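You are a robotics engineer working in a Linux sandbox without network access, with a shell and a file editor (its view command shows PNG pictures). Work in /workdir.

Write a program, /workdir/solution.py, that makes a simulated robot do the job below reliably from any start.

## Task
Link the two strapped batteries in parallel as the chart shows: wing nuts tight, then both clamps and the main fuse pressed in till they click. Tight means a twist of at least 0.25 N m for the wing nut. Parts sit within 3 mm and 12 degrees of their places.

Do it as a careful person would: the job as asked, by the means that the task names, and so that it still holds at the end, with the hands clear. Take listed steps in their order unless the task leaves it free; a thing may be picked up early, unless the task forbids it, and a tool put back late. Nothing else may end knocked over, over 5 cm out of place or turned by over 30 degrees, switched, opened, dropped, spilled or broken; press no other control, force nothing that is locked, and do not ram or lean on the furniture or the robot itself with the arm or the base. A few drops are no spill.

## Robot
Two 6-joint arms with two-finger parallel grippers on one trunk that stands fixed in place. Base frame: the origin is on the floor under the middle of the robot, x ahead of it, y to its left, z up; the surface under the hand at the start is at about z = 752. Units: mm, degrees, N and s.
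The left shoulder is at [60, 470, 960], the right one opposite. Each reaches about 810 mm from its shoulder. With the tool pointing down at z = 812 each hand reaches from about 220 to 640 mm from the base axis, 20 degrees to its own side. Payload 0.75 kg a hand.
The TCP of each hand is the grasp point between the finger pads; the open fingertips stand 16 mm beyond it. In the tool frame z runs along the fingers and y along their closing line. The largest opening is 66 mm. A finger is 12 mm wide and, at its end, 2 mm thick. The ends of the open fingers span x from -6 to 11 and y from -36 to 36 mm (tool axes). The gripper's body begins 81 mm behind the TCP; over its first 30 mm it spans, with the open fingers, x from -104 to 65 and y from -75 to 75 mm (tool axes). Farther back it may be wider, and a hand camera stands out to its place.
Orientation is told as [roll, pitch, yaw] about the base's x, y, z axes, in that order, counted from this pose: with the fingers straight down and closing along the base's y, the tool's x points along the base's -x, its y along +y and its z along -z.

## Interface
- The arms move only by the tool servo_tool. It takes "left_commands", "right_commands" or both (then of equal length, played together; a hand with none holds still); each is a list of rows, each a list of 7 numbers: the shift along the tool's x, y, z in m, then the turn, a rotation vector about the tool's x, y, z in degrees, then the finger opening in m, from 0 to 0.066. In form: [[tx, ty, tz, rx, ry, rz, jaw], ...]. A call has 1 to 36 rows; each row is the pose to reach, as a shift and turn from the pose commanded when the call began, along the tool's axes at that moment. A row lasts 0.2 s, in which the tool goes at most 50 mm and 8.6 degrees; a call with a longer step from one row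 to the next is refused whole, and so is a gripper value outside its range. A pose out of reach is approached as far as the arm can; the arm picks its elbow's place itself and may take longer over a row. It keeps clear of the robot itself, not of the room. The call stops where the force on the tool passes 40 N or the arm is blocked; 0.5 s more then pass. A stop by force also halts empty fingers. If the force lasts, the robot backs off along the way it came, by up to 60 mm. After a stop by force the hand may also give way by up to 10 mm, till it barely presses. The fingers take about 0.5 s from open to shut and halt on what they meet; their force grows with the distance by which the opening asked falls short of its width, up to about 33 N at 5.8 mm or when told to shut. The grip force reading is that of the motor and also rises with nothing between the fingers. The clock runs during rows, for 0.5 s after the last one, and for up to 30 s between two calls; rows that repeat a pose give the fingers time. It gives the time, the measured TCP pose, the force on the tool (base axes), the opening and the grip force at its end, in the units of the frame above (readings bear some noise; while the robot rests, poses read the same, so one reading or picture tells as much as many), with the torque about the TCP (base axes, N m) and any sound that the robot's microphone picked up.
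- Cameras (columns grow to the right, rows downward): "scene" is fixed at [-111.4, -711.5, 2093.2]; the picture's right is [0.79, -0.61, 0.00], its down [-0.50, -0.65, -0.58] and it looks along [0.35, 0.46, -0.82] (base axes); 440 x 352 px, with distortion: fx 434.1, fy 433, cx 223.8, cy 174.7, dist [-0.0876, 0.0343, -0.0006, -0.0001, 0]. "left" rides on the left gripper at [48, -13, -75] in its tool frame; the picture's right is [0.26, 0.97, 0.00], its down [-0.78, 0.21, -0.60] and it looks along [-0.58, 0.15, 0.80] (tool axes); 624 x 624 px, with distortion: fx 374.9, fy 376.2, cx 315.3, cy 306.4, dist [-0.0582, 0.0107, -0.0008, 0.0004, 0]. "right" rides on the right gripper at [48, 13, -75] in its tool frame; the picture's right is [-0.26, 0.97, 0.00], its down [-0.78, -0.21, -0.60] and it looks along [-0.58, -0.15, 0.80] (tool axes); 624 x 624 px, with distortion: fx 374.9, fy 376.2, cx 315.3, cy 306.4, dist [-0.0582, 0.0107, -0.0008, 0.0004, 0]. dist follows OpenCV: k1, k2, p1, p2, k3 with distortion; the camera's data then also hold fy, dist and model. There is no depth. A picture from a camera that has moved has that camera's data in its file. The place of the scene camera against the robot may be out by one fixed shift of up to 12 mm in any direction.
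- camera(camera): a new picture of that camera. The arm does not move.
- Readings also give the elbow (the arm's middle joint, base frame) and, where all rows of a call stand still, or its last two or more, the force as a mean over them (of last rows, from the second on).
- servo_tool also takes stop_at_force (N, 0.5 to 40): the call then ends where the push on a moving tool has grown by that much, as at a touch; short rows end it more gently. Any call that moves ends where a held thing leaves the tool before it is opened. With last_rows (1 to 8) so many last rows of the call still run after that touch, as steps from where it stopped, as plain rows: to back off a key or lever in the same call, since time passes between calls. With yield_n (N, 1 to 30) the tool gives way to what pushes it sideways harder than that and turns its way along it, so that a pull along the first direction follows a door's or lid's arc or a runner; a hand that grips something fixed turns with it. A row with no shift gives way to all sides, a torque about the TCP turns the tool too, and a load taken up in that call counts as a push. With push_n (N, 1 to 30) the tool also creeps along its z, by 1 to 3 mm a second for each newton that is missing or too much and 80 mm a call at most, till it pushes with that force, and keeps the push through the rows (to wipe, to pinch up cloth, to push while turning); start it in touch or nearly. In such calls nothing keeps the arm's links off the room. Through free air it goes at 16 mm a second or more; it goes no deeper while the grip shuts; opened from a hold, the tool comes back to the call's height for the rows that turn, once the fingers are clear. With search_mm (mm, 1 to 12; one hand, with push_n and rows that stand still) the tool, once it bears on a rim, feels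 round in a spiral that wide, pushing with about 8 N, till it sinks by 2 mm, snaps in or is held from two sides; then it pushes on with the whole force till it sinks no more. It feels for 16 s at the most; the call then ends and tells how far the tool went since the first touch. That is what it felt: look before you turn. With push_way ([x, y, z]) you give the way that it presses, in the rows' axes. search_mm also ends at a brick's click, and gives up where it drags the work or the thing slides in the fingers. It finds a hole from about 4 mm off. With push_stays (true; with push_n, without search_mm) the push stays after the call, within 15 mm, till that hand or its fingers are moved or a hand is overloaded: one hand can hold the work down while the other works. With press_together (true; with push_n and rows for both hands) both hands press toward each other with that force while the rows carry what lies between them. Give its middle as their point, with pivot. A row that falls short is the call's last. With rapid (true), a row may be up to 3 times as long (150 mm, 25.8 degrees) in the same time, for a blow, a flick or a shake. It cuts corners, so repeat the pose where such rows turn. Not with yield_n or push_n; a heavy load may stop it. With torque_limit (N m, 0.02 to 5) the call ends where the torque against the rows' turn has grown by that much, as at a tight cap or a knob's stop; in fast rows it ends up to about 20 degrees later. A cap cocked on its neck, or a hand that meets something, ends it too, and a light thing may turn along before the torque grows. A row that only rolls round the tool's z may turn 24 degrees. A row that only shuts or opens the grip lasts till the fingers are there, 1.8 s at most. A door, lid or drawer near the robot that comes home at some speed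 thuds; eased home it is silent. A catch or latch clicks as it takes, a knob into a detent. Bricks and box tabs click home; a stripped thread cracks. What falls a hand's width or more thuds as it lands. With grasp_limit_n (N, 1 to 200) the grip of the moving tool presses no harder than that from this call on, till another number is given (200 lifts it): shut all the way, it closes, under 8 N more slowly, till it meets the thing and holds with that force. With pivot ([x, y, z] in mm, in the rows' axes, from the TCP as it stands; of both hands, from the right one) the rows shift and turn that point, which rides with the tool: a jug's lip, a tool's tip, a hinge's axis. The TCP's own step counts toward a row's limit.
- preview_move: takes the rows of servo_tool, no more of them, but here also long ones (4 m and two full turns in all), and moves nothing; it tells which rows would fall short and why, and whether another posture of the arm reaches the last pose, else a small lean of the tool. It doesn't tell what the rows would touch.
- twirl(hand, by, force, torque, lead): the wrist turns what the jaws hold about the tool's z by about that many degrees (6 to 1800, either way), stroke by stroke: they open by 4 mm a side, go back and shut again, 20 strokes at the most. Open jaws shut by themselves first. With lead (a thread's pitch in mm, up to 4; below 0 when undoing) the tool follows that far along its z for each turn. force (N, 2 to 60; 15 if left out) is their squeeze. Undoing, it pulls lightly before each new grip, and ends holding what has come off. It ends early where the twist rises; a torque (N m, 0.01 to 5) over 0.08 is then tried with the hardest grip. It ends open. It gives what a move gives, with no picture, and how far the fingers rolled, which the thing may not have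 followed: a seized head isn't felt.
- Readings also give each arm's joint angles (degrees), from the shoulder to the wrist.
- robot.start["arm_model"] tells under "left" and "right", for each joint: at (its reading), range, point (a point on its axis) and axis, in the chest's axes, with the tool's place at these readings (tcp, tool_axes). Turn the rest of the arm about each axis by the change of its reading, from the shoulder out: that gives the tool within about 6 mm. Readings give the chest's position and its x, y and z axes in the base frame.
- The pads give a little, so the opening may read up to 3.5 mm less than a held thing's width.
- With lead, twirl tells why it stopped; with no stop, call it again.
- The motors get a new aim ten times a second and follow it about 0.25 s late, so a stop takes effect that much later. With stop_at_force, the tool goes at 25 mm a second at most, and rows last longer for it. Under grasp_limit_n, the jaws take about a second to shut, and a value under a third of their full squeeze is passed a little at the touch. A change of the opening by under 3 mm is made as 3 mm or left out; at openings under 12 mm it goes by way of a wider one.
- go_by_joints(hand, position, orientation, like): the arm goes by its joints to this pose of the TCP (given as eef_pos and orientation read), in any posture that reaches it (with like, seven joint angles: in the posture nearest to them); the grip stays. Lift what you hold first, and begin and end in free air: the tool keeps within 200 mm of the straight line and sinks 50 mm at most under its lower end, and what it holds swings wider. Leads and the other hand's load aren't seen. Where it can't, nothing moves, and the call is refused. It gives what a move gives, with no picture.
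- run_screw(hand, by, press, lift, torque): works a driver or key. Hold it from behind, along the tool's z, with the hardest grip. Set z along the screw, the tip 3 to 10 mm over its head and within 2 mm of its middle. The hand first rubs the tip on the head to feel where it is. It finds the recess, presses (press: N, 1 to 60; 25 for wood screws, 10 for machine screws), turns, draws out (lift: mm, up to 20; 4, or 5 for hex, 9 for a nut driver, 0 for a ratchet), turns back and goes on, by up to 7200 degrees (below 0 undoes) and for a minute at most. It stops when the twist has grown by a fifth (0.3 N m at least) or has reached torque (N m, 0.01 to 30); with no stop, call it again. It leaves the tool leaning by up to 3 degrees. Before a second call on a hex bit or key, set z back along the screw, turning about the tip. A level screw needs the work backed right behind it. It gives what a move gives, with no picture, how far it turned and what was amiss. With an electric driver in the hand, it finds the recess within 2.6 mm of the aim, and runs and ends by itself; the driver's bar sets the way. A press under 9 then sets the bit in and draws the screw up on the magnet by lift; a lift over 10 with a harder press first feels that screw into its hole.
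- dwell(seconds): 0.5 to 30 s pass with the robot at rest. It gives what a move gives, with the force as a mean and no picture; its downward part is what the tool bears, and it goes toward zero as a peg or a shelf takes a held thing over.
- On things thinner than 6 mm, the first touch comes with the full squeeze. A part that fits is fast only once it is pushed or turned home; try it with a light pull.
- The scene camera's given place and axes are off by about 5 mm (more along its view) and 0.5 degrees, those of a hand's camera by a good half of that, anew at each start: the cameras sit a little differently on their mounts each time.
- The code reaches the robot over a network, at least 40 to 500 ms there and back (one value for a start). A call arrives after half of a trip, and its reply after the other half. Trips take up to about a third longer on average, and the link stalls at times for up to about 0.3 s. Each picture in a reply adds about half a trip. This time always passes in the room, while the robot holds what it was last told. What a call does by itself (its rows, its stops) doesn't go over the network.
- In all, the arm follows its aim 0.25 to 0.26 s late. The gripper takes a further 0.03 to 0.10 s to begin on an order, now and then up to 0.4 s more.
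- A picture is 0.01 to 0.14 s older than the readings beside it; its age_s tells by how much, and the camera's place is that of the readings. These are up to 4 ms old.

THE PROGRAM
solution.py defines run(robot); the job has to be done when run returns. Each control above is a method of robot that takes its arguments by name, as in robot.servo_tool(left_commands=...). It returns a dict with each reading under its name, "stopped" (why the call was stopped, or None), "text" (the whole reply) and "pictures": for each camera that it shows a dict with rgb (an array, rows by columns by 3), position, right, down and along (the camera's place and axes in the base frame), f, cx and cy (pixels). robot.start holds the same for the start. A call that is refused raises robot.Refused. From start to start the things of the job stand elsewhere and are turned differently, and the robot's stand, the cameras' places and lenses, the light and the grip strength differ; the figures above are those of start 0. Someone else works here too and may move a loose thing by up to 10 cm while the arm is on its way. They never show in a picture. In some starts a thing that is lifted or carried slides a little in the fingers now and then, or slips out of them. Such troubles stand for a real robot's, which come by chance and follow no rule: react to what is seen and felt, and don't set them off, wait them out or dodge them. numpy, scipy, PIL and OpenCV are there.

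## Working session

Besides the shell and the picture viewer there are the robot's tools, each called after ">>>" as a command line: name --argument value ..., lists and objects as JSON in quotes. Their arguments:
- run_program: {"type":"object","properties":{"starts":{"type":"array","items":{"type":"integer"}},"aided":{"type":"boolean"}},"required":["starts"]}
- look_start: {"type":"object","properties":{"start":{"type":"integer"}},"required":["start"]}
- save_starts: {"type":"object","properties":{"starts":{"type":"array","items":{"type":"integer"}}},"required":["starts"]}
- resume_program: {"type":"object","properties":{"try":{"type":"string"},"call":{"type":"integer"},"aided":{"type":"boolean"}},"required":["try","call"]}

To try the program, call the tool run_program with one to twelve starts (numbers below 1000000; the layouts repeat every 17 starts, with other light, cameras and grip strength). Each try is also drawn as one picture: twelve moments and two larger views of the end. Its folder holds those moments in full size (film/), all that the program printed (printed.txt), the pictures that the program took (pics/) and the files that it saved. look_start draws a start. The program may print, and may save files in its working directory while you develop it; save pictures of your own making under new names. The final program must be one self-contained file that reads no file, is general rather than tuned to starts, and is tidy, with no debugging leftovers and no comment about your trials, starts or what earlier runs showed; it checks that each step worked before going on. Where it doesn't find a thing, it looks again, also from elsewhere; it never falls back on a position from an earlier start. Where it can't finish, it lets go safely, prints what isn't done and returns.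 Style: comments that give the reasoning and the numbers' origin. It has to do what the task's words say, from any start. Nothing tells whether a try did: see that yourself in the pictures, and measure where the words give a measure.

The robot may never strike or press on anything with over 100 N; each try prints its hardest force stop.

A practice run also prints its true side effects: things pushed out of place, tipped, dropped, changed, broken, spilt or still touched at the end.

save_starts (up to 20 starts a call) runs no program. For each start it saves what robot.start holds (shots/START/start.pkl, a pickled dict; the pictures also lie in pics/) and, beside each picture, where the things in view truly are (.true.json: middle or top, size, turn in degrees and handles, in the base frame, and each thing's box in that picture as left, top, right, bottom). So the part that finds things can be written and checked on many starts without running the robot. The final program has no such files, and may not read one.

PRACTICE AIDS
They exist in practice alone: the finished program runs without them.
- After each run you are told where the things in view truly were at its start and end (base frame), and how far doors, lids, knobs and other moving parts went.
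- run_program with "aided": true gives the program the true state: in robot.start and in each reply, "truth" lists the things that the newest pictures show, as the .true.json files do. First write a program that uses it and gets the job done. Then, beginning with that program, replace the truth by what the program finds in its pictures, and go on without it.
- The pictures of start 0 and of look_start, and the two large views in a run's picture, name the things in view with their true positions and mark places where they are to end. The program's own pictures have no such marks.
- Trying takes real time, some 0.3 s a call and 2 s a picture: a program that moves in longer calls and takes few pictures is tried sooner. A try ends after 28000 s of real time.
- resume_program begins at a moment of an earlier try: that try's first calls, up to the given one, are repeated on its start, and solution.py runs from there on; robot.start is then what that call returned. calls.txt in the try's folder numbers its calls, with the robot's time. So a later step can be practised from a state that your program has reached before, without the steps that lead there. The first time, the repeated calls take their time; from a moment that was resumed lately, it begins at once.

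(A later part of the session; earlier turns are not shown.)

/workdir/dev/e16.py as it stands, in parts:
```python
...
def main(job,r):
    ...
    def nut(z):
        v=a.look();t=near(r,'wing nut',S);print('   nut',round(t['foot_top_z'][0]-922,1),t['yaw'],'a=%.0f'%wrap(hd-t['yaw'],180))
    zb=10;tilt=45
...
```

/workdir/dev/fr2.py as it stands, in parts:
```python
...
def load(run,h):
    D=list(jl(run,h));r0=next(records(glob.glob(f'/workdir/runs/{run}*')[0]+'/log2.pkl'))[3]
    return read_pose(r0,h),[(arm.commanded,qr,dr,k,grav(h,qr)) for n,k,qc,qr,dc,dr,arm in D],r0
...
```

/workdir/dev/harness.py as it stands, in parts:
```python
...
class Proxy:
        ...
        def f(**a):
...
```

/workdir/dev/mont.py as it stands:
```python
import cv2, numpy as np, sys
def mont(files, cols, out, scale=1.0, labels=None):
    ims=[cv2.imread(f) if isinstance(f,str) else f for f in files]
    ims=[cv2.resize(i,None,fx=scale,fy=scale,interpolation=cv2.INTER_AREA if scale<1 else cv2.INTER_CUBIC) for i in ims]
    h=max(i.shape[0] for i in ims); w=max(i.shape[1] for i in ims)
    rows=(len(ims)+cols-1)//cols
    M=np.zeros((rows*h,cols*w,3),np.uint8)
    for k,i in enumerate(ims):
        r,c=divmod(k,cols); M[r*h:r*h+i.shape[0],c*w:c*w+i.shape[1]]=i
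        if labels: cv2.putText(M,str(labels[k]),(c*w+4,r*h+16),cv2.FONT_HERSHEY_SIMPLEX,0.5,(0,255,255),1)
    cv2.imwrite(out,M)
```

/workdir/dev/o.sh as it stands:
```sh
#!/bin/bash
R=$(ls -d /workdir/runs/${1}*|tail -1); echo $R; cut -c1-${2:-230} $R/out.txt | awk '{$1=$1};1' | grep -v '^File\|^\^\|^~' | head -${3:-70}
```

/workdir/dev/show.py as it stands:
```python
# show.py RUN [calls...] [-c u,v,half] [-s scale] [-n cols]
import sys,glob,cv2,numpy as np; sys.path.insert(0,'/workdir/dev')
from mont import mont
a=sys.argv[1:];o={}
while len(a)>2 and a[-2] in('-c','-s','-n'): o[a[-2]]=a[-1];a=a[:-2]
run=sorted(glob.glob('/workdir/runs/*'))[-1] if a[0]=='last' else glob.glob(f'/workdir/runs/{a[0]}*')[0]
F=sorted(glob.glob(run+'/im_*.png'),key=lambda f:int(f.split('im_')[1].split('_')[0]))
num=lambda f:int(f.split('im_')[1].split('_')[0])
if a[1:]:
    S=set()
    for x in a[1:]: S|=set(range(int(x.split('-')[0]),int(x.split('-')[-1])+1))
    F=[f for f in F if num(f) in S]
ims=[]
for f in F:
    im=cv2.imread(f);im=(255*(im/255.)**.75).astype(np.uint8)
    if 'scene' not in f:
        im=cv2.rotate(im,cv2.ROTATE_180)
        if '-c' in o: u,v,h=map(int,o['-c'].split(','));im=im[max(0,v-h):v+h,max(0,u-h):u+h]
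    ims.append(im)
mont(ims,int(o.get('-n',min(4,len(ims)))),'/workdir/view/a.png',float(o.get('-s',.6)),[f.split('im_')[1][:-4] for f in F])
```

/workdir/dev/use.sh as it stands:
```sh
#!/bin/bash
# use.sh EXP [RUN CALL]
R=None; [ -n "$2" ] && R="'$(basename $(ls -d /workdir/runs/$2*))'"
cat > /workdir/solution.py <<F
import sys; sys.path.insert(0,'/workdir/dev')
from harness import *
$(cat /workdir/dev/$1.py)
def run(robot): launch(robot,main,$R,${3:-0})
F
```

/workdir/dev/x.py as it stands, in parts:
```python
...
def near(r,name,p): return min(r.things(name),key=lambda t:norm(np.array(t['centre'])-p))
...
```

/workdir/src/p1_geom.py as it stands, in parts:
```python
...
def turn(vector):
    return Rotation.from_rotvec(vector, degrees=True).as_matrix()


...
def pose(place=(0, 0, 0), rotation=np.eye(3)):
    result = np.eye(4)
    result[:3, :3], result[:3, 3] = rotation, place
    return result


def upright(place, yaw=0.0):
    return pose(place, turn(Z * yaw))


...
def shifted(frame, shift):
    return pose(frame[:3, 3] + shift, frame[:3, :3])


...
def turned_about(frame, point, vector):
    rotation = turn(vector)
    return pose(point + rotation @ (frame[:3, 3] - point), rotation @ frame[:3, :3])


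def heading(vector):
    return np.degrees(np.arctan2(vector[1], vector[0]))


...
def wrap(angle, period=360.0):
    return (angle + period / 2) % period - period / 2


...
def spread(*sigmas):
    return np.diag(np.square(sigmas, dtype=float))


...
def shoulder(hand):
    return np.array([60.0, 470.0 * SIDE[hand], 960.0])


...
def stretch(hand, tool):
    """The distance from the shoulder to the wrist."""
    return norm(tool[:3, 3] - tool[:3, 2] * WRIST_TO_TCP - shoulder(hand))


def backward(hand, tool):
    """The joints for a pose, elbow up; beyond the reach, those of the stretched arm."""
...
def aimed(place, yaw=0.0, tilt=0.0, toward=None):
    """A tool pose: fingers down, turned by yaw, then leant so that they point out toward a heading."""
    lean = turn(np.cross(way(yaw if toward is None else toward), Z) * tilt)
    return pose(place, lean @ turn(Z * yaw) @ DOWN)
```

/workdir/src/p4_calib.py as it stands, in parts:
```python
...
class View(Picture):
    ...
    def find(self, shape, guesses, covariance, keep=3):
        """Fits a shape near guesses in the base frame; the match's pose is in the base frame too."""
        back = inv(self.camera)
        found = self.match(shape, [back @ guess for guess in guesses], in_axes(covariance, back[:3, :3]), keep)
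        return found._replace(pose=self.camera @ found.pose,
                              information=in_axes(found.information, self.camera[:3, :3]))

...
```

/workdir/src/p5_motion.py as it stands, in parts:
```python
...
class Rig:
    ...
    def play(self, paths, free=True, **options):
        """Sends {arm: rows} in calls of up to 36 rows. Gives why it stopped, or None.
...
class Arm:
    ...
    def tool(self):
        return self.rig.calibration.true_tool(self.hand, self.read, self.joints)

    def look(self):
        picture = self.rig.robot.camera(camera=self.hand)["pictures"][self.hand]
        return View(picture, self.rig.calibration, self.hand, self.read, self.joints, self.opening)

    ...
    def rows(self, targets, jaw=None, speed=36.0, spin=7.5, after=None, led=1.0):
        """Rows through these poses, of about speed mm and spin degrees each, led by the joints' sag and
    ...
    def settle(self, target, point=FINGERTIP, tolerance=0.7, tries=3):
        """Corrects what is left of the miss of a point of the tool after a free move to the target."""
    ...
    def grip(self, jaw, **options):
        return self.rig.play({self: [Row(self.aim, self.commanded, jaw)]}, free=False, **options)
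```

View /workdir/view/a.png

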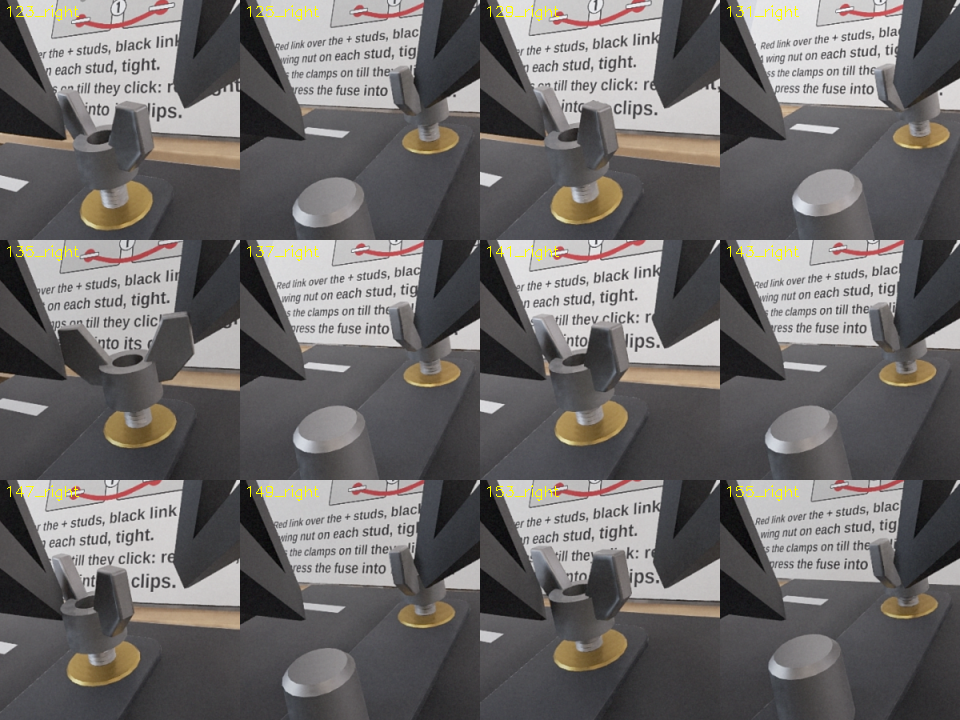

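```bash
cd /workdir
cat > dev/e17.py <<'E'
from x import *
def main(job,r):
    a=job.right;r.strict=True;C=np.array([-1,0,16.]);J=38
    S=at(job.B,[135,-100,0.])+[.6,1.9,0];sh=shoulder('right');hd=heading(S-sh);U,V=way(hd),way(hd+90);d=norm((S-sh)[:2])
    def rep(l): print(l,'C',turn(-Z*hd)@(at(a.tool,C)-S),'miss',turn(-Z*hd)@(at(a.aim,C)-at(a.tool,C)),'F',turn(-Z*hd)@a.force,a.opening)
    def nut(z):
        v=a.look();t=near(r,'wing nut',S);m=v.find(NUT,[upright(S+Z*z,t['yaw'])],spread(1.5,1.5,1.5,1,1,2));print('   nut',round(t['foot_top_z'][0]-922,1),t['yaw'],'a=%.0f'%wrap(hd-t['yaw'],180),round(m.share,2),m.pose[:3,3]-S);return m.pose[2,3]-S[2],wrap(hd-t['yaw'],180)
    zb=7;tilt=45
    def P(u,v,z):
        t=aimed((0,0,0),hd,tilt);t=shifted(t,S+Z*z+u*U-at(t,C));return turned_about(t,sh,Z*np.degrees(v/(d+u)))
    def go(*w,speed=10,free=False): job.rig.play({a:a.rows([P(u,v,zb+h) for u,v,h in w],speed=speed)},free=free)
    POKE=(-3,-7.5,17),(14,-19,17);SWEEP=(12,8,17),(-11,36,19),(-9,50,19),(-23,38,19),(-23,-7.5,19)
    go(*SWEEP[-1:],speed=14,free=True)
    for k in range(7):
        go(*POKE,*SWEEP,free=True);rep(k);zb-=.625
        if k%2==0: nut(zb)
    for k in range(6):
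        go(*POKE,speed=8);rep('poke');z,an=nut(zb)
        if abs(an+25)>12: break
        go(*SWEEP,free=True);rep('sweep');z,an=nut(zb);zb=z
        if abs(an-52)>15: break
E
dev/use.sh e17 030 156
```

```text
(no output)
```

>>> resume_program --try "030_start0" --call 156 --aided true

```text
start 0: the program ran to its end; ended at 194 s after 14 calls; force stops 0; side effects: twin red nut1 is still touched; picture: runs/031_start0/film.png
truly, at the start (base frame, mm): red ring lug middle [266.0, -259.0, 746.0], turned -95.0 degrees; red ring lug middle [331.0, -409.0, 746.0], turned 141.0 degrees; black ring lug middle [315.0, 541.0, 746.0], turned -69.0 degrees; black ring lug middle [296.0, 379.0, 746.0], turned 55.0 degrees; wing nut middle [365.0, -215.0, 751.0], turned -33.0 degrees; wing nut middle [363.0, -319.0, 751.0], turned 14.0 degrees; red push-on clamp middle [630.0, -429.0, 752.0], turned 174.0 degrees; wing nut middle [411.0, 356.0, 751.0], turned -22.0 degrees; wing nut middle [363.0, 401.0, 751.0], turned 5.0 degrees; black push-on clamp middle [607.0, 566.0, 752.0], turned 5.0 degrees; main fuse middle [583.0, 501.0, 759.0], turned -3.0 degrees; red link middle [275.0, -344.0, 745.0]
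truly, at the end (base frame, mm): red ring lug middle [302.0, 151.0, 929.0], turned -127.0 degrees; red ring lug middle [277.0, -11.0, 929.0], turned 109.0 degrees; black ring lug middle [315.0, 541.0, 746.0], turned -69.0 degrees; black ring lug middle [296.0, 379.0, 746.0], turned 55.0 degrees; wing nut middle [555.0, -30.0, 939.0], turned -170.0 degrees; red push-on clamp middle [630.0, -429.0, 752.0], turned 174.0 degrees; wing nut middle [411.0, 356.0, 751.0], turned -22.0 degrees; wing nut middle [363.0, 401.0, 751.0], turned 5.0 degrees; black push-on clamp middle [607.0, 566.0, 752.0], turned 5.0 degrees; main fuse middle [583.0, 501.0, 759.0], turned -3.0 degrees; battery chart middle [789.0, 70.0, 1003.0], turned -90.0 degrees; red link middle [264.0, 74.0, 925.0]; black link middle [331.0, 457.0, 745.0]; black feed middle [497.0, 467.0, 745.0]; red feed middle [491.0, -332.0, 745.0]; fuse rest middle [583.0, 499.0, 746.0], turned -3.0 degrees
```

```bash
cd /workdir; dev/o.sh
```

```text
/workdir/runs/031_start0
[158 t161] 0 C [-23.71 -9.9 24.82] miss [0.67 2.4 1.18] F [-3.78 0.43 -1.7 ] 37.8
[159 t161] nut 7.0 -48.0 a=90 0.72 [ 0.53 -0.88 6.16]
[160 t166] 1 C [-23.29 -7.25 26.14] miss [ 0.24 -0.25 -0.76] F [-3.29 0.53 -2.3 ] 37.8
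[161 t171] 2 C [-22.72 -7.04 25.25] miss [-0.32 -0.46 -0.5 ] F [-1.71 0.19 -0.6 ] 37.8
[162 t171] nut 7.0 179.0 a=43 0.69 [ 0.35 -0.98 5.79]
[163 t176] 3 C [-23.32 -6.83 24.02] miss [ 0.28 -0.67 0.11] F [-3.24 1.02 -1.3 ] 37.8
[164 t182] 4 C [-22.42 -9.04 25. ] miss [-0.63 1.54 -1.5 ] F [-1.22 0.29 -0.6 ] 37.8
[165 t182] nut 6.0 5.0 a=37 0.72 [ 0.54 -0.88 4.98]
[166 t187] 5 C [-22.59 -7.96 24.05] miss [-0.45 0.46 -1.18] F [ 0.22 -0.2 0. ] 37.8
[167 t192] 6 C [-22.06 -8.81 24.62] miss [-0.98 1.31 -2.37] F [ 0.96 -0.73 0.4 ] 37.8
[168 t192] nut 5.0 -169.0 a=31 0.71 [-0.14 -1.23 4.53]
[169 t194] poke C [ 12.18 -11.3 21.23] miss [ 1.55 -7.7 -1.61] F [-4.81 1.22 0. ] 38.0
[170 t194] nut 5.0 -170.0 a=32 0.7 [ 0.3 -0.81 4.49]
[170 t194] real 84
```

```bash
cd /workdir; cat > dev/e18.py <<'E'
from x import *
def main(job,r):
    a=job.right;r.strict=True;C=np.array([-1,0,16.]);J=38
    S=at(job.B,[135,-100,0.])+[.9,.9,0];sh=shoulder('right');hd=heading(S-sh);U,V=way(hd),way(hd+90);d=norm((S-sh)[:2])
    def nut(l,side):
        v=a.look();t=near(r,'wing nut',S);an=(hd-t['yaw']+40)%180-40;f=turn(-Z*hd)@(at(a.tool,C)-S)+[0,side*J/2,-zb];s,c=np.sin(np.radians(an)),np.cos(np.radians(an))
        print(l,'finger',f,'lag %.0f'%((at(a.aim,C)-at(a.tool,C))@V),'a=%.0f'%an,'r=%.1f gap=%.1f'%(-c*f[0]+s*f[1],-(s*f[0]+c*f[1])-1.9),'F',turn(-Z*hd)@a.force)
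    zb=6.2;tilt=45
    def P(u,v,z):
        t=aimed((0,0,0),hd,tilt);t=shifted(t,S+Z*z+u*U-at(t,C));return turned_about(t,sh,Z*np.degrees(v/(d+u)))
    def go(*w,speed=10,free=False): job.rig.play({a:a.rows([P(u,v,zb+h) for u,v,h in w],speed=speed)},free=free)
    go((-23,-7.5,19),speed=14,free=True)
    for u in (-10,-5,0): go((u,-7.5,17));nut('poke %d'%u,1)
    go((14,-19,17));nut('end',1)
    go((12,8,17),(-15,36,18));nut('sw',-1)
    for u,v in ((-15,43),(-15,50),(-11,50),(-7,50),(-3,50)): go((u,v,18));nut('sw %d %d'%(u,v),-1)
    go((-23,38,19),(-23,-7.5,19));nut('back',1);zb-=.6
    go((-3,-7.5,17),(14,-19,17));nut('end',1)
    go((12,8,17),(-17,36,18),(-15,48,18),(-6,50,18));nut('sw',-1)
    go((-23,38,19),(-23,-7.5,19));nut('back',1);zb-=.6
    for k in range(3):
        go((-3,-7.5,17),(14,-19,17),(12,8,17),(-17,36,18),(-15,48,18),(-6,50,18),(-23,38,19),(-23,-7.5,19));nut('back',1);zb-=.6
E
dev/use.sh e18 031 159
```

```text
(no output)
```

>>> resume_program --try "031_start0" --call 159 --aided true

```text
start 0: the program ran to its end; ended at 199 s after 35 calls; force stops 0; side effects: none; picture: runs/032_start0/film.png
truly, at the start (base frame, mm): red ring lug middle [266.0, -259.0, 746.0], turned -95.0 degrees; red ring lug middle [331.0, -409.0, 746.0], turned 141.0 degrees; black ring lug middle [315.0, 541.0, 746.0], turned -69.0 degrees; black ring lug middle [296.0, 379.0, 746.0], turned 55.0 degrees; wing nut middle [365.0, -215.0, 751.0], turned -33.0 degrees; wing nut middle [363.0, -319.0, 751.0], turned 14.0 degrees; red push-on clamp middle [630.0, -429.0, 752.0], turned 174.0 degrees; wing nut middle [411.0, 356.0, 751.0], turned -22.0 degrees; wing nut middle [363.0, 401.0, 751.0], turned 5.0 degrees; black push-on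 clamp middle [607.0, 566.0, 752.0], turned 5.0 degrees; main fuse middle [583.0, 501.0, 759.0], turned -3.0 degrees; red link middle [275.0, -344.0, 745.0]
truly, at the end (base frame, mm): red ring lug middle [302.0, 151.0, 929.0], turned -127.0 degrees; red ring lug middle [277.0, -11.0, 929.0], turned 109.0 degrees; black ring lug middle [315.0, 541.0, 746.0], turned -69.0 degrees; black ring lug middle [296.0, 379.0, 746.0], turned 55.0 degrees; wing nut middle [555.0, -30.0, 938.0], turned -4.0 degrees; red push-on clamp middle [630.0, -429.0, 752.0], turned 174.0 degrees; wing nut middle [411.0, 356.0, 751.0], turned -22.0 degrees; wing nut middle [363.0, 401.0, 751.0], turned 5.0 degrees; black push-on clamp middle [607.0, 566.0, 752.0], turned 5.0 degrees; main fuse middle [583.0, 501.0, 759.0], turned -3.0 degrees; battery chart middle [789.0, 70.0, 1003.0], turned -90.0 degrees; red link middle [264.0, 74.0, 925.0]; black link middle [331.0, 457.0, 745.0]; red feed middle [491.0, -332.0, 745.0]; black feed middle [497.0, 467.0, 745.0]; fuse rest middle [583.0, 499.0, 746.0], turned -3.0 degrees
```

```bash
cd /workdir; dev/o.sh; python3 dev/show.py last 160-180 -c 330,400,130 -s 0.9 -n 5
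```

```text
/workdir/runs/032_start0
[162 t163] poke -10 finger [-11.61 12.49 17.6 ] lag -1 a=90 r=12.5 gap=9.7 F [-4.45 -0.18 0.1 ]
[164 t164] poke -5 finger [-6.24 13.31 18.08] lag -2 a=90 r=13.3 gap=4.3 F [-5.83 -0.83 0.1 ]
[166 t165] poke 0 finger [-2.47 12.43 15.66] lag -1 a=93 r=12.3 gap=1.2 F [-7.52 -1.06 0.4 ]
[168 t166] end finger [12.12 8.92 15.94] lag -9 a=-26 r=-14.8 gap=-4.5 F [-8.94 1.55 -0.1 ]
[170 t168] sw finger [-15.29 2.89 17.08] lag 14 a=21 r=15.3 gap=0.8 F [ 6.78 -2.17 -0.8 ]
[172 t169] sw -15 43 finger [-16.02 7.28 17.26] lag 17 a=38 r=17.1 gap=2.2 F [ 4.39 -2.44 -1. ]
[174 t170] sw -15 50 finger [-16.55 29.37 18.86] lag 2 a=48 r=32.9 gap=-9.4 F [ 3.21 -0.46 -1.1 ]
[176 t171] sw -11 50 finger [-13.72 32.01 18.51] lag -1 a=48 r=32.9 gap=-13.3 F [-5.17 -1.28 0. ]
[178 t172] sw -7 50 finger [-10.2 30.43 18.96] lag 1 a=48 r=29.4 gap=-14.8 F [-5.31 0.05 0.4 ]
[180 t173] sw -3 50 finger [-5.83 29.46 19.07] lag 1 a=48 r=25.7 gap=-17.4 F [-5.66 -0.04 -0.7 ]
[182 t175] back finger [-23.56 11. 20.36] lag 0 a=48 r=24.0 gap=8.1 F [-4.92 -0.7 -0.1 ]
[184 t177] end finger [11.34 -0.03 18.54] lag 0 a=105 r=2.9 gap=-12.9 F [-10.29 0.34 0.4 ]
[186 t180] sw finger [-10.14 32.49 19.42] lag -2 a=101 r=30.0 gap=14.1 F [-5.52 -1.38 0.7 ]
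[188 t182] back finger [-23.04 11.67 20.75] lag -0 a=101 r=7.2 gap=22.9 F [-5.1 -0.01 -0.8 ]
[190 t188] back finger [-24.41 11.66 18.31] lag -0 a=46 r=25.4 gap=7.5 F [-1.97 1.09 -0.4 ]
[192 t193] back finger [-23.35 10.2 20.37] lag 1 a=51 r=22.7 gap=9.7 F [-4.59 -0.19 -0.7 ]
[194 t199] back finger [-22.79 11.63 20.72] lag -0 a=46 r=24.2 gap=6.3 F [-4.57 0.73 -1.1 ]
[194 t199] real 89
```

View /workdir/view/a.png

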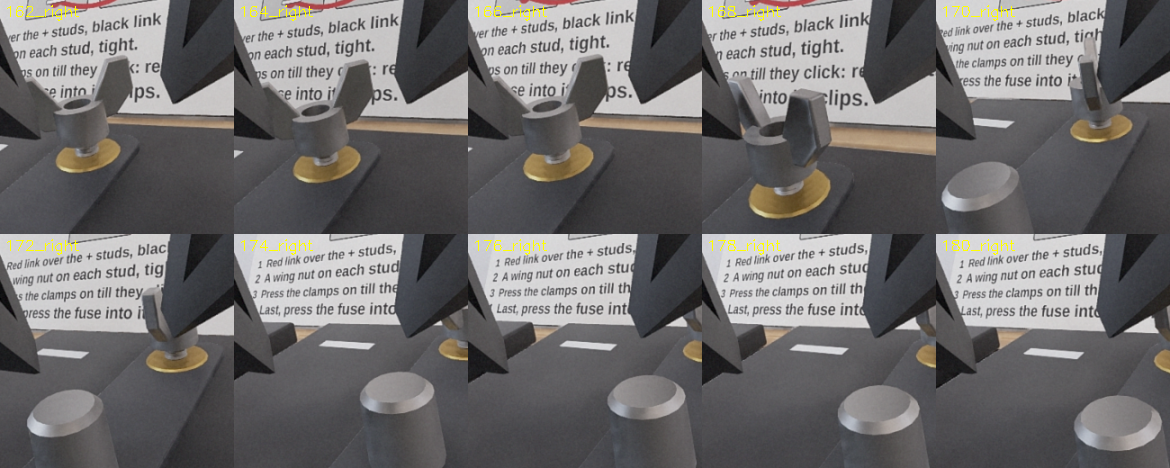

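```bash
cd /workdir
cat > dev/e19.py <<'E'
from x import *
def main(job,r):
    a=job.right;r.strict=True;C=np.array([-2,0,16.]);J=36
    S=at(job.B,[135,-100,0.])+[.9,.9,0];sh=shoulder('right');hd=heading(S-sh);U,V=way(hd),way(hd+90);d=norm((S-sh)[:2])
    def nut(l,side):
        v=a.look();t=near(r,'wing nut',S);an=(hd-t['yaw']+40)%180-40;f=turn(-Z*hd)@(at(a.tool,C)-S)+[0,side*J/2,-zb]
        m=v.find(NUT,[upright(S+Z*zb,t['yaw'])],spread(1.5,1.5,1.5,1,1,2))
        print(l,'finger',f,'miss',turn(-Z*hd)@(at(a.aim,C)-at(a.tool,C)),'a=%.0f'%an,t['yaw'],'F',turn(-Z*hd)@a.force,round(m.share,2),m.pose[:3,3]-S);return an
    zb=6.2;tilt=45;L=17*(d/660)**2
    def P(s,u,v,h):
        t=aimed((0,0,0),hd,tilt);t=shifted(t,S+Z*(zb+h)+u*U-at(t,C));return turned_about(t,sh,Z*np.degrees((v-s*J/2)/(d+u)))
    def go(*w,speed=10,free=False): job.rig.play({a:a.rows([P(*p) for p in w],speed=speed,jaw=J)},free=free)
    POKE=(1,-13,11.5,13),(1,-3,11.5,13),(1,14,9-.55*L,13)
    SWEEP=(-1,12,-11,15),(-1,-13,L-1,15),(-1,-13,L+8,15),(-1,-12,L+8,15),(-1,-4,12+.6*L,15),(-1,-19,12,17),(1,-21,11.5,17),(1,-20,11.5,17)
    go(*SWEEP[-2:],speed=14,free=True)
    for k in range(5):
        go(*POKE,*SWEEP,free=True);zb-=.625;nut(k,1)
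    for k in range(6):
        go(*POKE,speed=8);an=nut('poke',1)
        if abs(an+25)>12: break
        go(*SWEEP,free=True);an=nut('sweep',1);zb=max(zb-.625,1.5)
        if an<50: break
E
dev/use.sh e19 031 159
```

```text
(no output)
```

>>> resume_program --try "031_start0" --call 159 --aided true

```text
start 0: the program ran to its end; ended at 197 s after 17 calls; force stops 0; side effects: twin red nut1 is still touched; picture: runs/033_start0/film.png
truly, at the start (base frame, mm): red ring lug middle [266.0, -259.0, 746.0], turned -95.0 degrees; red ring lug middle [331.0, -409.0, 746.0], turned 141.0 degrees; black ring lug middle [315.0, 541.0, 746.0], turned -69.0 degrees; black ring lug middle [296.0, 379.0, 746.0], turned 55.0 degrees; wing nut middle [365.0, -215.0, 751.0], turned -33.0 degrees; wing nut middle [363.0, -319.0, 751.0], turned 14.0 degrees; red push-on clamp middle [630.0, -429.0, 752.0], turned 174.0 degrees; wing nut middle [411.0, 356.0, 751.0], turned -22.0 degrees; wing nut middle [363.0, 401.0, 751.0], turned 5.0 degrees; black push-on clamp middle [607.0, 566.0, 752.0], turned 5.0 degrees; main fuse middle [583.0, 501.0, 759.0], turned -3.0 degrees; red link middle [275.0, -344.0, 745.0]
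truly, at the end (base frame, mm): red ring lug middle [302.0, 151.0, 929.0], turned -127.0 degrees; red ring lug middle [277.0, -11.0, 929.0], turned 109.0 degrees; black ring lug middle [315.0, 541.0, 746.0], turned -69.0 degrees; black ring lug middle [296.0, 379.0, 746.0], turned 55.0 degrees; wing nut middle [555.0, -30.0, 937.0], turned -13.0 degrees; red push-on clamp middle [630.0, -429.0, 752.0], turned 174.0 degrees; wing nut middle [411.0, 356.0, 751.0], turned -22.0 degrees; wing nut middle [363.0, 401.0, 751.0], turned 5.0 degrees; black push-on clamp middle [607.0, 566.0, 752.0], turned 5.0 degrees; main fuse middle [583.0, 501.0, 759.0], turned -3.0 degrees; battery chart middle [789.0, 70.0, 1003.0], turned -90.0 degrees; red link middle [264.0, 74.0, 925.0]; black link middle [331.0, 457.0, 745.0]; black feed middle [497.0, 467.0, 745.0]; red feed middle [491.0, -332.0, 745.0]; fuse rest middle [583.0, 499.0, 746.0], turned -3.0 degrees
```

```bash
cd /workdir; dev/o.sh
```

```text
/workdir/runs/033_start0
[162 t167] 0 finger [-19.87 10.27 17.44] miss [-0.17 1.23 0.18] a=62 160.0 F [-2.85 0.26 -0.4 ] 0.71 [0.14 0.06 5.47]
[164 t173] 1 finger [-19.06 11.21 17.59] miss [-0.98 0.29 0.03] a=57 -15.0 F [-1.15 0.22 1.4 ] 0.67 [0.36 0.24 4.91]
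[166 t178] 2 finger [-20.35 11.42 17.7 ] miss [ 0.32 0.08 -0.08] a=55 167.0 F [-3.64 0.57 -0.6 ] 0.68 [0.37 0.29 4.09]
[168 t183] 3 finger [-20.1 10.23 18.38] miss [ 0.06 1.27 -0.75] a=58 -16.0 F [-5.2 0.48 -0.3 ] 0.72 [ 0.07 -0.14 3.84]
[170 t189] 4 finger [-21.22 11.36 16.01] miss [1.19 0.15 1.61] a=64 158.0 F [-3.88 -0.29 0.2 ] 0.72 [-0.16 -0.04 3.18]
[172 t191] poke finger [11.57 8.5 11.99] miss [ 2.17 -8.95 1.01] a=-25 67.0 F [-7.6 1.69 -0.8 ] 0.72 [-0.3 -0.06 3.02]
[174 t195] sweep finger [-19.5 10.88 17.59] miss [-0.54 0.62 -0.59] a=54 -12.0 F [-5.07 -0.57 -0.7 ] 0.7 [0.3 0.24 2.62]
[176 t197] poke finger [13.46 15.13 12.08] miss [ 0.29 -15.58 0.92] a=55 -13.0 F [-7.44 2.48 -0.3 ] 0.7 [-0.27 -0.1 2.43]
[176 t197] real 72
```

```bash
cd /workdir; cat > dev/e20.py <<'E'
from x import *
def main(job,r):
    a=job.right;r.strict=False;G=np.array([3,0,10.])
    S=at(job.B,[135,-100,0.])+[.9,.9,0];sh=shoulder('right');hd=heading(S-sh);U,V=way(hd),way(hd+90);d=norm((S-sh)[:2]);zb=2.6
    def nut(l):
        v=a.look();t=near(r,'wing nut',S);an=(hd-t['yaw']+40)%180-40
        print(l,'a=%.0f'%an,'G',turn(-Z*hd)@(at(a.tool,G)-S),'psi %.1f'%(hd-heading(a.tool[:3,1])+90),'F',turn(-Z*hd)@a.force,'T',a.torque,a.opening,'lag',backward('right',a.commanded)-backward('right',a.read));return an
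    def P(psi,h,tilt=45):
        t=aimed((0,0,0),hd-psi,tilt);return shifted(t,S+Z*(zb+h)-at(t,G))
    a.go(shifted(a.tool,V*8),jaw=50);a.go(shifted(a.aim,Z*25));a.go(P(-35,45));a.go(P(-35,20),speed=10);a.settle(P(-35,20),G);nut('open')
    a.grip(0);nut('shut')
    for psi in range(-27,30,8):
        job.rig.play({a:a.rows([P(psi,20)],spin=4)},free=False);nut(psi)
    a.grip(50);nut('open')
E
dev/use.sh e20 033 176
```

```text
(no output)
```

>>> resume_program --try "033_start0" --call 176 --aided true

```text
start 0: the program ran to its end; ended at 216 s after 27 calls; force stops 0; side effects: none; picture: runs/034_start0/film.png
truly, at the start (base frame, mm): red ring lug middle [266.0, -259.0, 746.0], turned -95.0 degrees; red ring lug middle [331.0, -409.0, 746.0], turned 141.0 degrees; black ring lug middle [315.0, 541.0, 746.0], turned -69.0 degrees; black ring lug middle [296.0, 379.0, 746.0], turned 55.0 degrees; wing nut middle [365.0, -215.0, 751.0], turned -33.0 degrees; wing nut middle [363.0, -319.0, 751.0], turned 14.0 degrees; red push-on clamp middle [630.0, -429.0, 752.0], turned 174.0 degrees; wing nut middle [411.0, 356.0, 751.0], turned -22.0 degrees; wing nut middle [363.0, 401.0, 751.0], turned 5.0 degrees; black push-on clamp middle [607.0, 566.0, 752.0], turned 5.0 degrees; main fuse middle [583.0, 501.0, 759.0], turned -3.0 degrees; red link middle [275.0, -344.0, 745.0]
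truly, at the end (base frame, mm): red ring lug middle [302.0, 151.0, 929.0], turned -127.0 degrees; red ring lug middle [277.0, -11.0, 929.0], turned 109.0 degrees; black ring lug middle [315.0, 541.0, 746.0], turned -69.0 degrees; black ring lug middle [296.0, 379.0, 746.0], turned 55.0 degrees; wing nut middle [365.0, -215.0, 751.0], turned -33.0 degrees; wing nut middle [555.0, -30.0, 937.0], turned -9.0 degrees; red push-on clamp middle [630.0, -429.0, 752.0], turned 174.0 degrees; wing nut middle [411.0, 356.0, 751.0], turned -22.0 degrees; wing nut middle [363.0, 401.0, 751.0], turned 5.0 degrees; black push-on clamp middle [607.0, 566.0, 752.0], turned 5.0 degrees; main fuse middle [583.0, 501.0, 759.0], turned -3.0 degrees; battery chart middle [789.0, 70.0, 1003.0], turned -90.0 degrees; red link middle [264.0, 74.0, 925.0]; black link middle [331.0, 457.0, 745.0]; black feed middle [497.0, 467.0, 745.0]; red feed middle [491.0, -332.0, 745.0]
```

```bash
cd /workdir; dev/o.sh; python3 dev/show.py last 177-220 -c 312,400,130 -s 0.8 -n 6
```

```text
/workdir/runs/034_start0
[183 t203] open a=55 G [ 0.34 -0.23 22.55] psi -34.5 F [-0.64 0.03 0.3 ] T [0. 0.05 0.02] 50.2 lag [ 0.27 -1.22 -1.04 0.33 -0.36 0.06]
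[185 t204] shut a=55 G [ 0.62 0.04 22.75] psi -34.4 F [-2.27 0.01 0.4 ] T [ 0.14 -0.04 0.05] 36.9 lag [ 0.18 -1.14 -1.16 0.47 -0.1 -0.08]
[187 t206] -27 a=62 G [ 0.55 0.09 22.49] psi -27.3 F [ 7.53 -2.83 0.4 ] T [0.12 0.11 0.29] 36.9 lag [ 0.3 -2.37 -0.4 0.01 -0.34 0.87]
[189 t207] -19 a=70 G [ 0.5 -0.1 22.55] psi -19.2 F [ 8.38 -1.72 0.1 ] T [0.07 0.28 0.36] 36.9 lag [ 0.27 -2.35 -0.33 0.12 -0.49 0.65]
[191 t208] -11 a=78 G [ 0.6 -0.04 22.42] psi -11.5 F [ 3.68 -1.14 1.2 ] T [-0.02 0.35 0.41] 36.9 lag [ 0.31 -2.44 -0.13 -0.19 -0.85 1.01]
[193 t209] -3 a=78 G [ 1.54 -0.11 22.48] psi -3.2 F [ 6.83 -1.81 0. ] T [0. 0.15 0.34] 36.7 lag [ 0.26 -2.52 -0.06 -0.1 -0.61 0.67]
[195 t210] 5 a=78 G [ 0.94 0.08 22.55] psi 4.6 F [-4.76 -0.98 0.3 ] T [0.13 0.02 0.17] 36.1 lag [ 0.38 -1.02 -0.97 -0.93 -0.37 1.22]
[197 t211] 13 a=78 G [ 0.3 0.09 22.76] psi 13.0 F [-4.95 -1.34 -0.5 ] T [ 0.08 0.02 -0.08] 34.6 lag [ 0.34 -0.78 -1.43 -0.53 0.1 0.26]
[199 t212] 21 a=76 G [ 1.23 -0.73 22.49] psi 21.3 F [-1.89 -0.46 0.7 ] T [-0.05 -0.03 -0.38] 30.8 lag [ 0.34 -1.15 -0.76 -0.41 -0.4 0.04]
[201 t214] 29 a=50 G [-0.78 0.75 22.37] psi 28.7 F [-11.05 -1.26 0.8 ] T [0.03 0.07 0.09] 14.4 lag [ 0.26 -0.84 -1.21 -0.83 -0.41 0.91]
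[203 t216] open a=51 G [-0.21 -0.06 22.71] psi 28.8 F [ 0.83 -0.87 0. ] T [-0.01 0.04 0.04] 50.4 lag [ 0.2 -0.98 -1.05 -0.21 -0.52 0.52]
[203 t216] real 56
```

View /workdir/view/a.png

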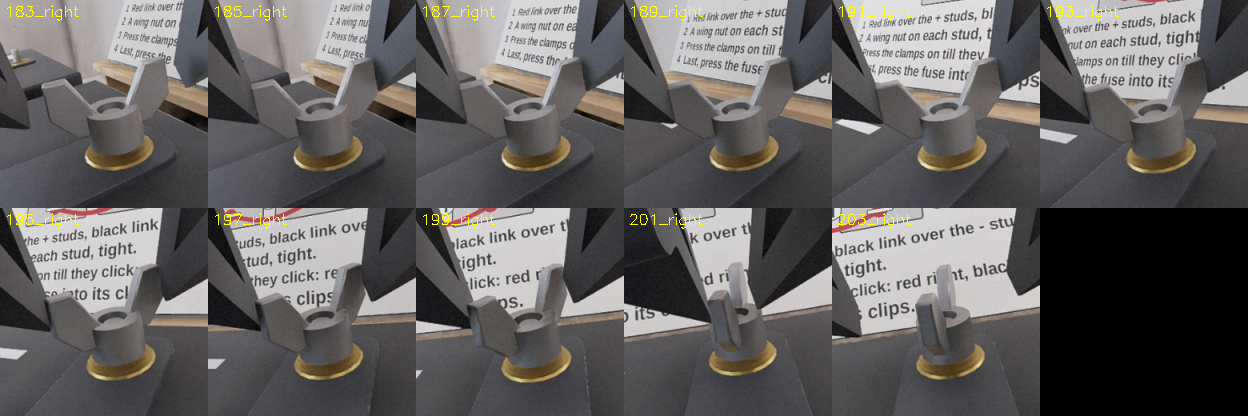

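```bash
cd /workdir
cat > dev/e21.py <<'E'
from x import *
def main(job,r):
    a=job.right;r.strict=False;C=np.array([-2,0,16.]);J=36
    S=at(job.B,[135,-100,0.])+[.9,.9,0];sh=shoulder('right');hd=heading(S-sh);U,V=way(hd),way(hd+90);d=norm((S-sh)[:2]);zb=2.6;tilt=45
    def nut(l,side):
        v=a.look();t=near(r,'wing nut',S);an=(hd-t['yaw']+40)%180-40;f=turn(-Z*hd)@(at(a.tool,C+Y*side*J/2)-S)+[0,0,-zb];s,c=np.sin(np.radians(an)),np.cos(np.radians(an))
        print(l,'finger',f,'a=%.0f'%an,'r=%.1f gap=%.1f'%(-c*f[0]+s*f[1],-(s*f[0]+c*f[1])-1.9),'F',turn(-Z*hd)@a.force,'lag',backward('right',a.commanded)-backward('right',a.read),a.opening);return an
    def P(s,u,v,h):
        t=aimed((0,0,0),hd,tilt);t=shifted(t,S+Z*(zb+h)+u*U-at(t,C));return turned_about(t,sh,Z*np.degrees((v-s*J/2)/(d+u)))
    def go(*w,speed=10,free=False): job.rig.play({a:a.rows([P(*p) for p in w],speed=speed,jaw=J)},free=free)
    def pt(an,gap,r=15.): s,c=np.sin(np.radians(an)),np.cos(np.radians(an));return -c*r-s*(1.9+gap),s*r-c*(1.9+gap),s,c
    a.go(shifted(a.aim,Z*25));go((-1,-22,0,40),speed=30,free=True)
    u,v,s,c=pt(51,4);go((-1,u-4,v,15),(-1,u,v,15),free=True);a.settle(a.aim,C);nut('ready',-1)
    for F in (5,10,15,20,24):
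        u,v,s,c=pt(54+F*.015/.024,0);go((-1,u+F*s/2.5,v+F*c/.18,15),speed=6);nut(F,-1)
    u,v,s,c=pt(66,3);go((-1,u,v,15));nut('off',-1)
E
dev/use.sh e21 034 203
```

```text
(no output)
```

>>> resume_program --try "034_start0" --call 203 --aided true

```text
start 0: the program ran to its end; ended at 230 s after 19 calls; force stops 0; side effects: none; picture: runs/035_start0/film.png
truly, at the start (base frame, mm): red ring lug middle [266.0, -259.0, 746.0], turned -95.0 degrees; red ring lug middle [331.0, -409.0, 746.0], turned 141.0 degrees; black ring lug middle [315.0, 541.0, 746.0], turned -69.0 degrees; black ring lug middle [296.0, 379.0, 746.0], turned 55.0 degrees; wing nut middle [365.0, -215.0, 751.0], turned -33.0 degrees; wing nut middle [363.0, -319.0, 751.0], turned 14.0 degrees; red push-on clamp middle [630.0, -429.0, 752.0], turned 174.0 degrees; wing nut middle [411.0, 356.0, 751.0], turned -22.0 degrees; wing nut middle [363.0, 401.0, 751.0], turned 5.0 degrees; black push-on clamp middle [607.0, 566.0, 752.0], turned 5.0 degrees; main fuse middle [583.0, 501.0, 759.0], turned -3.0 degrees; red link middle [275.0, -344.0, 745.0]
truly, at the end (base frame, mm): red ring lug middle [302.0, 151.0, 929.0], turned -127.0 degrees; red ring lug middle [277.0, -11.0, 929.0], turned 109.0 degrees; black ring lug middle [315.0, 541.0, 746.0], turned -69.0 degrees; black ring lug middle [296.0, 379.0, 746.0], turned 55.0 degrees; wing nut middle [555.0, -30.0, 937.0], turned -29.0 degrees; red push-on clamp middle [630.0, -429.0, 752.0], turned 174.0 degrees; wing nut middle [411.0, 356.0, 751.0], turned -22.0 degrees; wing nut middle [363.0, 401.0, 751.0], turned 5.0 degrees; black push-on clamp middle [607.0, 566.0, 752.0], turned 5.0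 degrees; main fuse middle [583.0, 501.0, 759.0], turned -3.0 degrees; red link middle [264.0, 74.0, 925.0]; battery chart middle [789.0, 70.0, 1003.0], turned -90.0 degrees; black link middle [331.0, 457.0, 745.0]; black feed middle [497.0, 467.0, 745.0]; red feed middle [491.0, -332.0, 745.0]; fuse rest middle [583.0, 499.0, 746.0], turned -3.0 degrees
```

```bash
cd /workdir; dev/o.sh
```

```text
/workdir/runs/035_start0
[210 t222] ready finger [-13.94 8.38 15.04] a=51 r=15.3 gap=3.6 F [-2.31 -0.49 -0.2 ] lag [ 0.18 -0.9 -1.08 -0.19 -0.67 0.34] 36.5
[212 t223] 5 finger [-10.66 13.28 14.99] a=57 r=16.9 gap=-0.3 F [-13.16 -3.93 1.9 ] lag [ 1.46 -0.48 -1.47 0.37 -1.07 -0.48] 37.0
[214 t225] 10 finger [-9.37 14.57 12.66] a=62 r=17.3 gap=-0.5 F [-15.92 -5.22 0.9 ] lag [ 2.47 -0.51 -1.75 0.32 -1.06 -0.28] 37.0
[216 t226] 15 finger [-8.48 14.49 11.45] a=64 r=16.7 gap=-0.7 F [-17.73 -7.1 1.7 ] lag [ 3.27 -0.38 -2.07 0.79 -1.18 -0.86] 37.2
[218 t227] 20 finger [-3.53 52.98 13.78] a=71 r=51.2 gap=-16.0 F [-5.94 1.01 0.4 ] lag [ 0.72 -0.91 -0.93 -0.01 -1.31 -0.25] 36.5
[220 t228] 24 finger [-1.64 65.26 16.32] a=71 r=62.2 gap=-21.9 F [-6.14 -1.62 -0.3 ] lag [-0.06 -0.64 -1.31 -0.13 -0.61 0.28] 36.5
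[222 t230] off finger [-9.64 12.4 14.83] a=71 r=14.9 gap=3.1 F [ 7.5 0.14 -0.3 ] lag [-0.32 -2.4 -0.02 -0.14 -0.99 0.08] 36.5
[222 t230] real 33
```

```bash
cd /workdir
cat > dev/e22.py <<'E'
from x import *
def main(job,r):
    a=job.right;r.strict=False;C=np.array([-2,0,16.]);J=50
    S=at(job.B,[75,-100,0.])+[.9,.9,0];sh=shoulder('right');hd=heading(S-sh);U,V=way(hd),way(hd+90);d=norm((S-sh)[:2]);zb=0;tilt=45
    def rep(l): print(l,'finger',turn(-Z*hd)@(at(a.tool,C-Y*J/2)-S),'F',turn(-Z*hd)@a.force,'lag',backward('right',a.commanded)-backward('right',a.read),a.opening)
    def P(s,u,v,h):
        t=aimed((0,0,0),hd,tilt);t=shifted(t,S+Z*(zb+h)+u*U-at(t,C));return turned_about(t,sh,Z*np.degrees((v-s*J/2)/(d+u)))
    def go(*w,speed=10,free=False): job.rig.play({a:a.rows([P(*p) for p in w],speed=speed,jaw=J)},free=free)
    a.go(shifted(a.aim,Z*30));go((-1,10,-14,50),speed=30,free=True);go((-1,10,-14,15),free=True);rep('ready')
    for v in (20,50,80,110,140): go((-1,10,v,15),speed=10);rep(v)
    go((-1,10,-14,15),speed=15);rep('off')
E
dev/use.sh e22 035 222
```

```text
(no output)
```

>>> resume_program --try "035_start0" --call 222 --aided true

```text
start 0: the program ran to its end; ended at 243 s after 9 calls; force stops 0; side effects: none; picture: runs/036_start0/film.png
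truly, at the start (base frame, mm): red ring lug middle [266.0, -259.0, 746.0], turned -95.0 degrees; red ring lug middle [331.0, -409.0, 746.0], turned 141.0 degrees; black ring lug middle [315.0, 541.0, 746.0], turned -69.0 degrees; black ring lug middle [296.0, 379.0, 746.0], turned 55.0 degrees; wing nut middle [365.0, -215.0, 751.0], turned -33.0 degrees; wing nut middle [363.0, -319.0, 751.0], turned 14.0 degrees; red push-on clamp middle [630.0, -429.0, 752.0], turned 174.0 degrees; wing nut middle [411.0, 356.0, 751.0], turned -22.0 degrees; wing nut middle [363.0, 401.0, 751.0], turned 5.0 degrees; black push-on clamp middle [607.0, 566.0, 752.0], turned 5.0 degrees; main fuse middle [583.0, 501.0, 759.0], turned -3.0 degrees; red link middle [275.0, -344.0, 745.0]
truly, at the end (base frame, mm): red ring lug middle [302.0, 151.0, 929.0], turned -127.0 degrees; red ring lug middle [277.0, -11.0, 929.0], turned 109.0 degrees; black ring lug middle [315.0, 541.0, 746.0], turned -69.0 degrees; black ring lug middle [296.0, 379.0, 746.0], turned 55.0 degrees; wing nut middle [555.0, -30.0, 937.0], turned -29.0 degrees; red push-on clamp middle [630.0, -429.0, 752.0], turned 174.0 degrees; wing nut middle [411.0, 356.0, 751.0], turned -22.0 degrees; wing nut middle [363.0, 401.0, 751.0], turned 5.0 degrees; black push-on clamp middle [607.0, 566.0, 752.0], turned 5.0 degrees; main fuse middle [583.0, 501.0, 759.0], turned -3.0 degrees; red link middle [264.0, 74.0, 925.0]; battery chart middle [789.0, 70.0, 1003.0], turned -90.0 degrees; black link middle [331.0, 457.0, 745.0]; black feed middle [497.0, 467.0, 745.0]; red feed middle [491.0, -332.0, 745.0]; fuse rest middle [583.0, 499.0, 746.0], turned -3.0 degrees
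```

```bash
cd /workdir; dev/o.sh; python3 - <<'E'
import sys;sys.path.insert(0,'dev')
from lib import *
B=pickle.load(open('dev/banks.pkl','rb'))
for k in (B if isinstance(B,dict) else range(len(B))):
    b=B[k];b=b if np.shape(b)==(4,4) else upright((b[0],b[1],922),b[-1])
    o=[]
    for h,s in(('right',-1),('left',1)):
        for x in(135,-135):
            S=at(b,[x,100*s,0]);S[2]=922;hd=heading(S-shoulder(h));d=norm((S-shoulder(h))[:2]);t=aimed((0,0,0),hd,45);t=shifted(t,S+Z*20+14*way(hd)-at(t,[-2,0,16]));q=backward(h,t)
            o.append('%s%d d%.0f hd%.0f st%.0f J3 %.0f J5 %.0f'%(h[0],x,d,hd,stretch(h,t),q[2],q[4]))
    print(k,b[:2,3].round(),' | '.join(o))
E
```

```text
/workdir/runs/036_start0
[225 t233] ready finger [ 9.89 -15.68 16.5 ] F [ 1.2 -0.08 1.3 ] lag [-0.24 -0.64 -0.45 -0.32 -0.72 0.33] 50.4
[226 t235] 20 finger [10.3 -7.51 16. ] F [-5.7 -5.9 0.7] lag [ 2.73 -0.65 -0.91 0.36 -0.72 0.28] 50.4
[227 t236] 50 finger [10.38 -7.31 16.09] F [ -5.39 -10.92 2.8 ] lag [ 5.38 -0.61 -1.13 0.94 -0.39 -0.18] 50.5
[228 t236] < servo_tool stopped in row 3 (right hand): the arm was blocked (hand on something outside); the commanded pose is now the measured one
[228 t237] 80 finger [10.96 -7.89 16.23] F [ 3.11 -0.45 1.1 ] lag [ 0. -1.43 -0.77 0. -0.6 0. ] 49.8
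[229 t237] < servo_tool stopped in row 11 (right hand): the arm was blocked (hand on something outside); the commanded pose is now the measured one
[229 t240] 110 finger [10.96 -7.91 16.55] F [3.75 0.04 0.6 ] lag [ 0. -1.43 -0.77 -0. -0.6 0. ] 49.8
[230 t240] < servo_tool stopped in row 11 (right hand): the arm was blocked (hand on something outside); the commanded pose is now the measured one
[230 t243] 140 finger [10.07 -7.95 16.84] F [2.19 0.34 0.4 ] lag [ 0. -1.43 -0.77 -0.01 -0.61 0. ] 49.8
[231 t243] off finger [ 9.62 -13.6 13.5 ] F [-5.44 0.11 -0.1 ] lag [-0.29 -0.76 -1.31 -0.13 -0.53 0.47] 49.8
[231 t243] real 29
0 [419.  74.] r135 d665 hd42 st541 J3 65 J5 32 | r-135 d496 hd63 st381 J3 114 J5 14 | l135 d575 hd-31 st455 J3 94 J5 20 | l-135 d372 hd-53 st267 J3 139 J5 10
1 [472.  23.] r135 d670 hd36 st547 J3 62 J5 33 | r-135 d481 hd55 st366 J3 117 J5 13 | l135 d650 hd-33 st527 J3 70 J5 30 | l-135 d443 hd-51 st331 J3 125 J5 11
2 [454. -74.] r135 d611 hd29 st489 J3 84 J5 24 | r-135 d392 hd48 st285 J3 135 J5 10 | l135 d685 hd-40 st561 J3 55 J5 36 | l-135 d516 hd-60 st399 J3 109 J5 15
3 [474. -78.] r135 d621 hd28 st499 J3 81 J5 25 | r-135 d404 hd46 st295 J3 133 J5 10 | l135 d710 hd-39 st585 J3 41 J5 43 | l-135 d528 hd-58 st410 J3 106 J5 16
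4 [509.  59.] r135 d722 hd36 st597 J3 31 J5 48 | r-135 d533 hd54 st415 J3 105 J5 16 | l135 d663 hd-28 st540 J3 65 J5 32 | l-135 d441 hd-44 st329 J3 126 J5 11
5 [424.  64.] r135 d656 hd41 st533 J3 68 J5 31 | r-135 d493 hd63 st378 J3 114 J5 13 | l135 d591 hd-32 st470 J3 90 J5 22 | l-135 d381 hd-52 st275 J3 137 J5 10
6 [424.  72.] r135 d666 hd42 st542 J3 64 J5 32 | r-135 d498 hd63 st382 J3 113 J5 14 | l135 d582 hd-31 st461 J3 92 J5 21 | l-135 d375 hd-52 st271 J3 138 J5 10
7 [419.  72.] r135 d667 hd42 st544 J3 64 J5 33 | r-135 d494 hd63 st378 J3 114 J5 13 | l135 d573 hd-31 st453 J3 94 J5 20 | l-135 d375 hd-54 st270 J3 138 J5 10
8 [463. 120.] r135 d728 hd42 st602 J3 24 J5 52 | r-135 d558 hd61 st438 J3 99 J5 18 | l135 d593 hd-25 st472 J3 89 J5 22 | l-135 d367 hd-43 st263 J3 140 J5 10
9 [415.  69.] r135 d654 hd42 st531 J3 69 J5 30 | r-135 d492 hd64 st377 J3 114 J5 13 | l135 d578 hd-32 st458 J3 93 J5 21 | l-135 d372 hd-53 st268 J3 139 J5 10
10 [456. 109.] r135 d708 hd42 st584 J3 42 J5 43 | r-135 d549 hd62 st430 J3 101 J5 18 | l135 d598 hd-26 st477 J3 87 J5 23 | l-135 d369 hd-44 st265 J3 140 J5 10
11 [468. -83.] r135 d611 hd28 st489 J3 84 J5 24 | r-135 d397 hd47 st289 J3 134 J5 10 | l135 d711 hd-40 st586 J3 40 J5 43 | l-135 d528 hd-59 st410 J3 106 J5 16
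12 [471.  22.] r135 d668 hd36 st545 J3 63 J5 33 | r-135 d481 hd55 st366 J3 117 J5 13 | l135 d651 hd-33 st528 J3 70 J5 30 | l-135 d443 hd-51 st331 J3 125 J5 11
13 [472.  20.] r135 d669 hd35 st546 J3 63 J5 33 | r-135 d479 hd55 st364 J3 117 J5 13 | l135 d652 hd-33 st529 J3 70 J5 30 | l-135 d446 hd-51 st334 J3 124 J5 11
14 [465. 102.] r135 d710 hd41 st585 J3 42 J5 43 | r-135 d547 hd61 st428 J3 101 J5 18 | l135 d610 hd-27 st489 J3 84 J5 24 | l-135 d380 hd-44 st274 J3 137 J5 10
15 [523.  71.] r135 d743 hd36 st617 J3 11 J5 57 | r-135 d550 hd53 st431 J3 101 J5 18 | l135 d669 hd-27 st545 J3 63 J5 33 | l-135 d443 hd-42 st331 J3 125 J5 11
16 [402. -22.] r135 d592 hd36 st472 J3 89 J5 22 | r-135 d405 hd59 st296 J3 133 J5 10 | l135 d616 hd-39 st494 J3 82 J5 25 | l-135 d444 hd-62 st332 J3 125 J5 11
```

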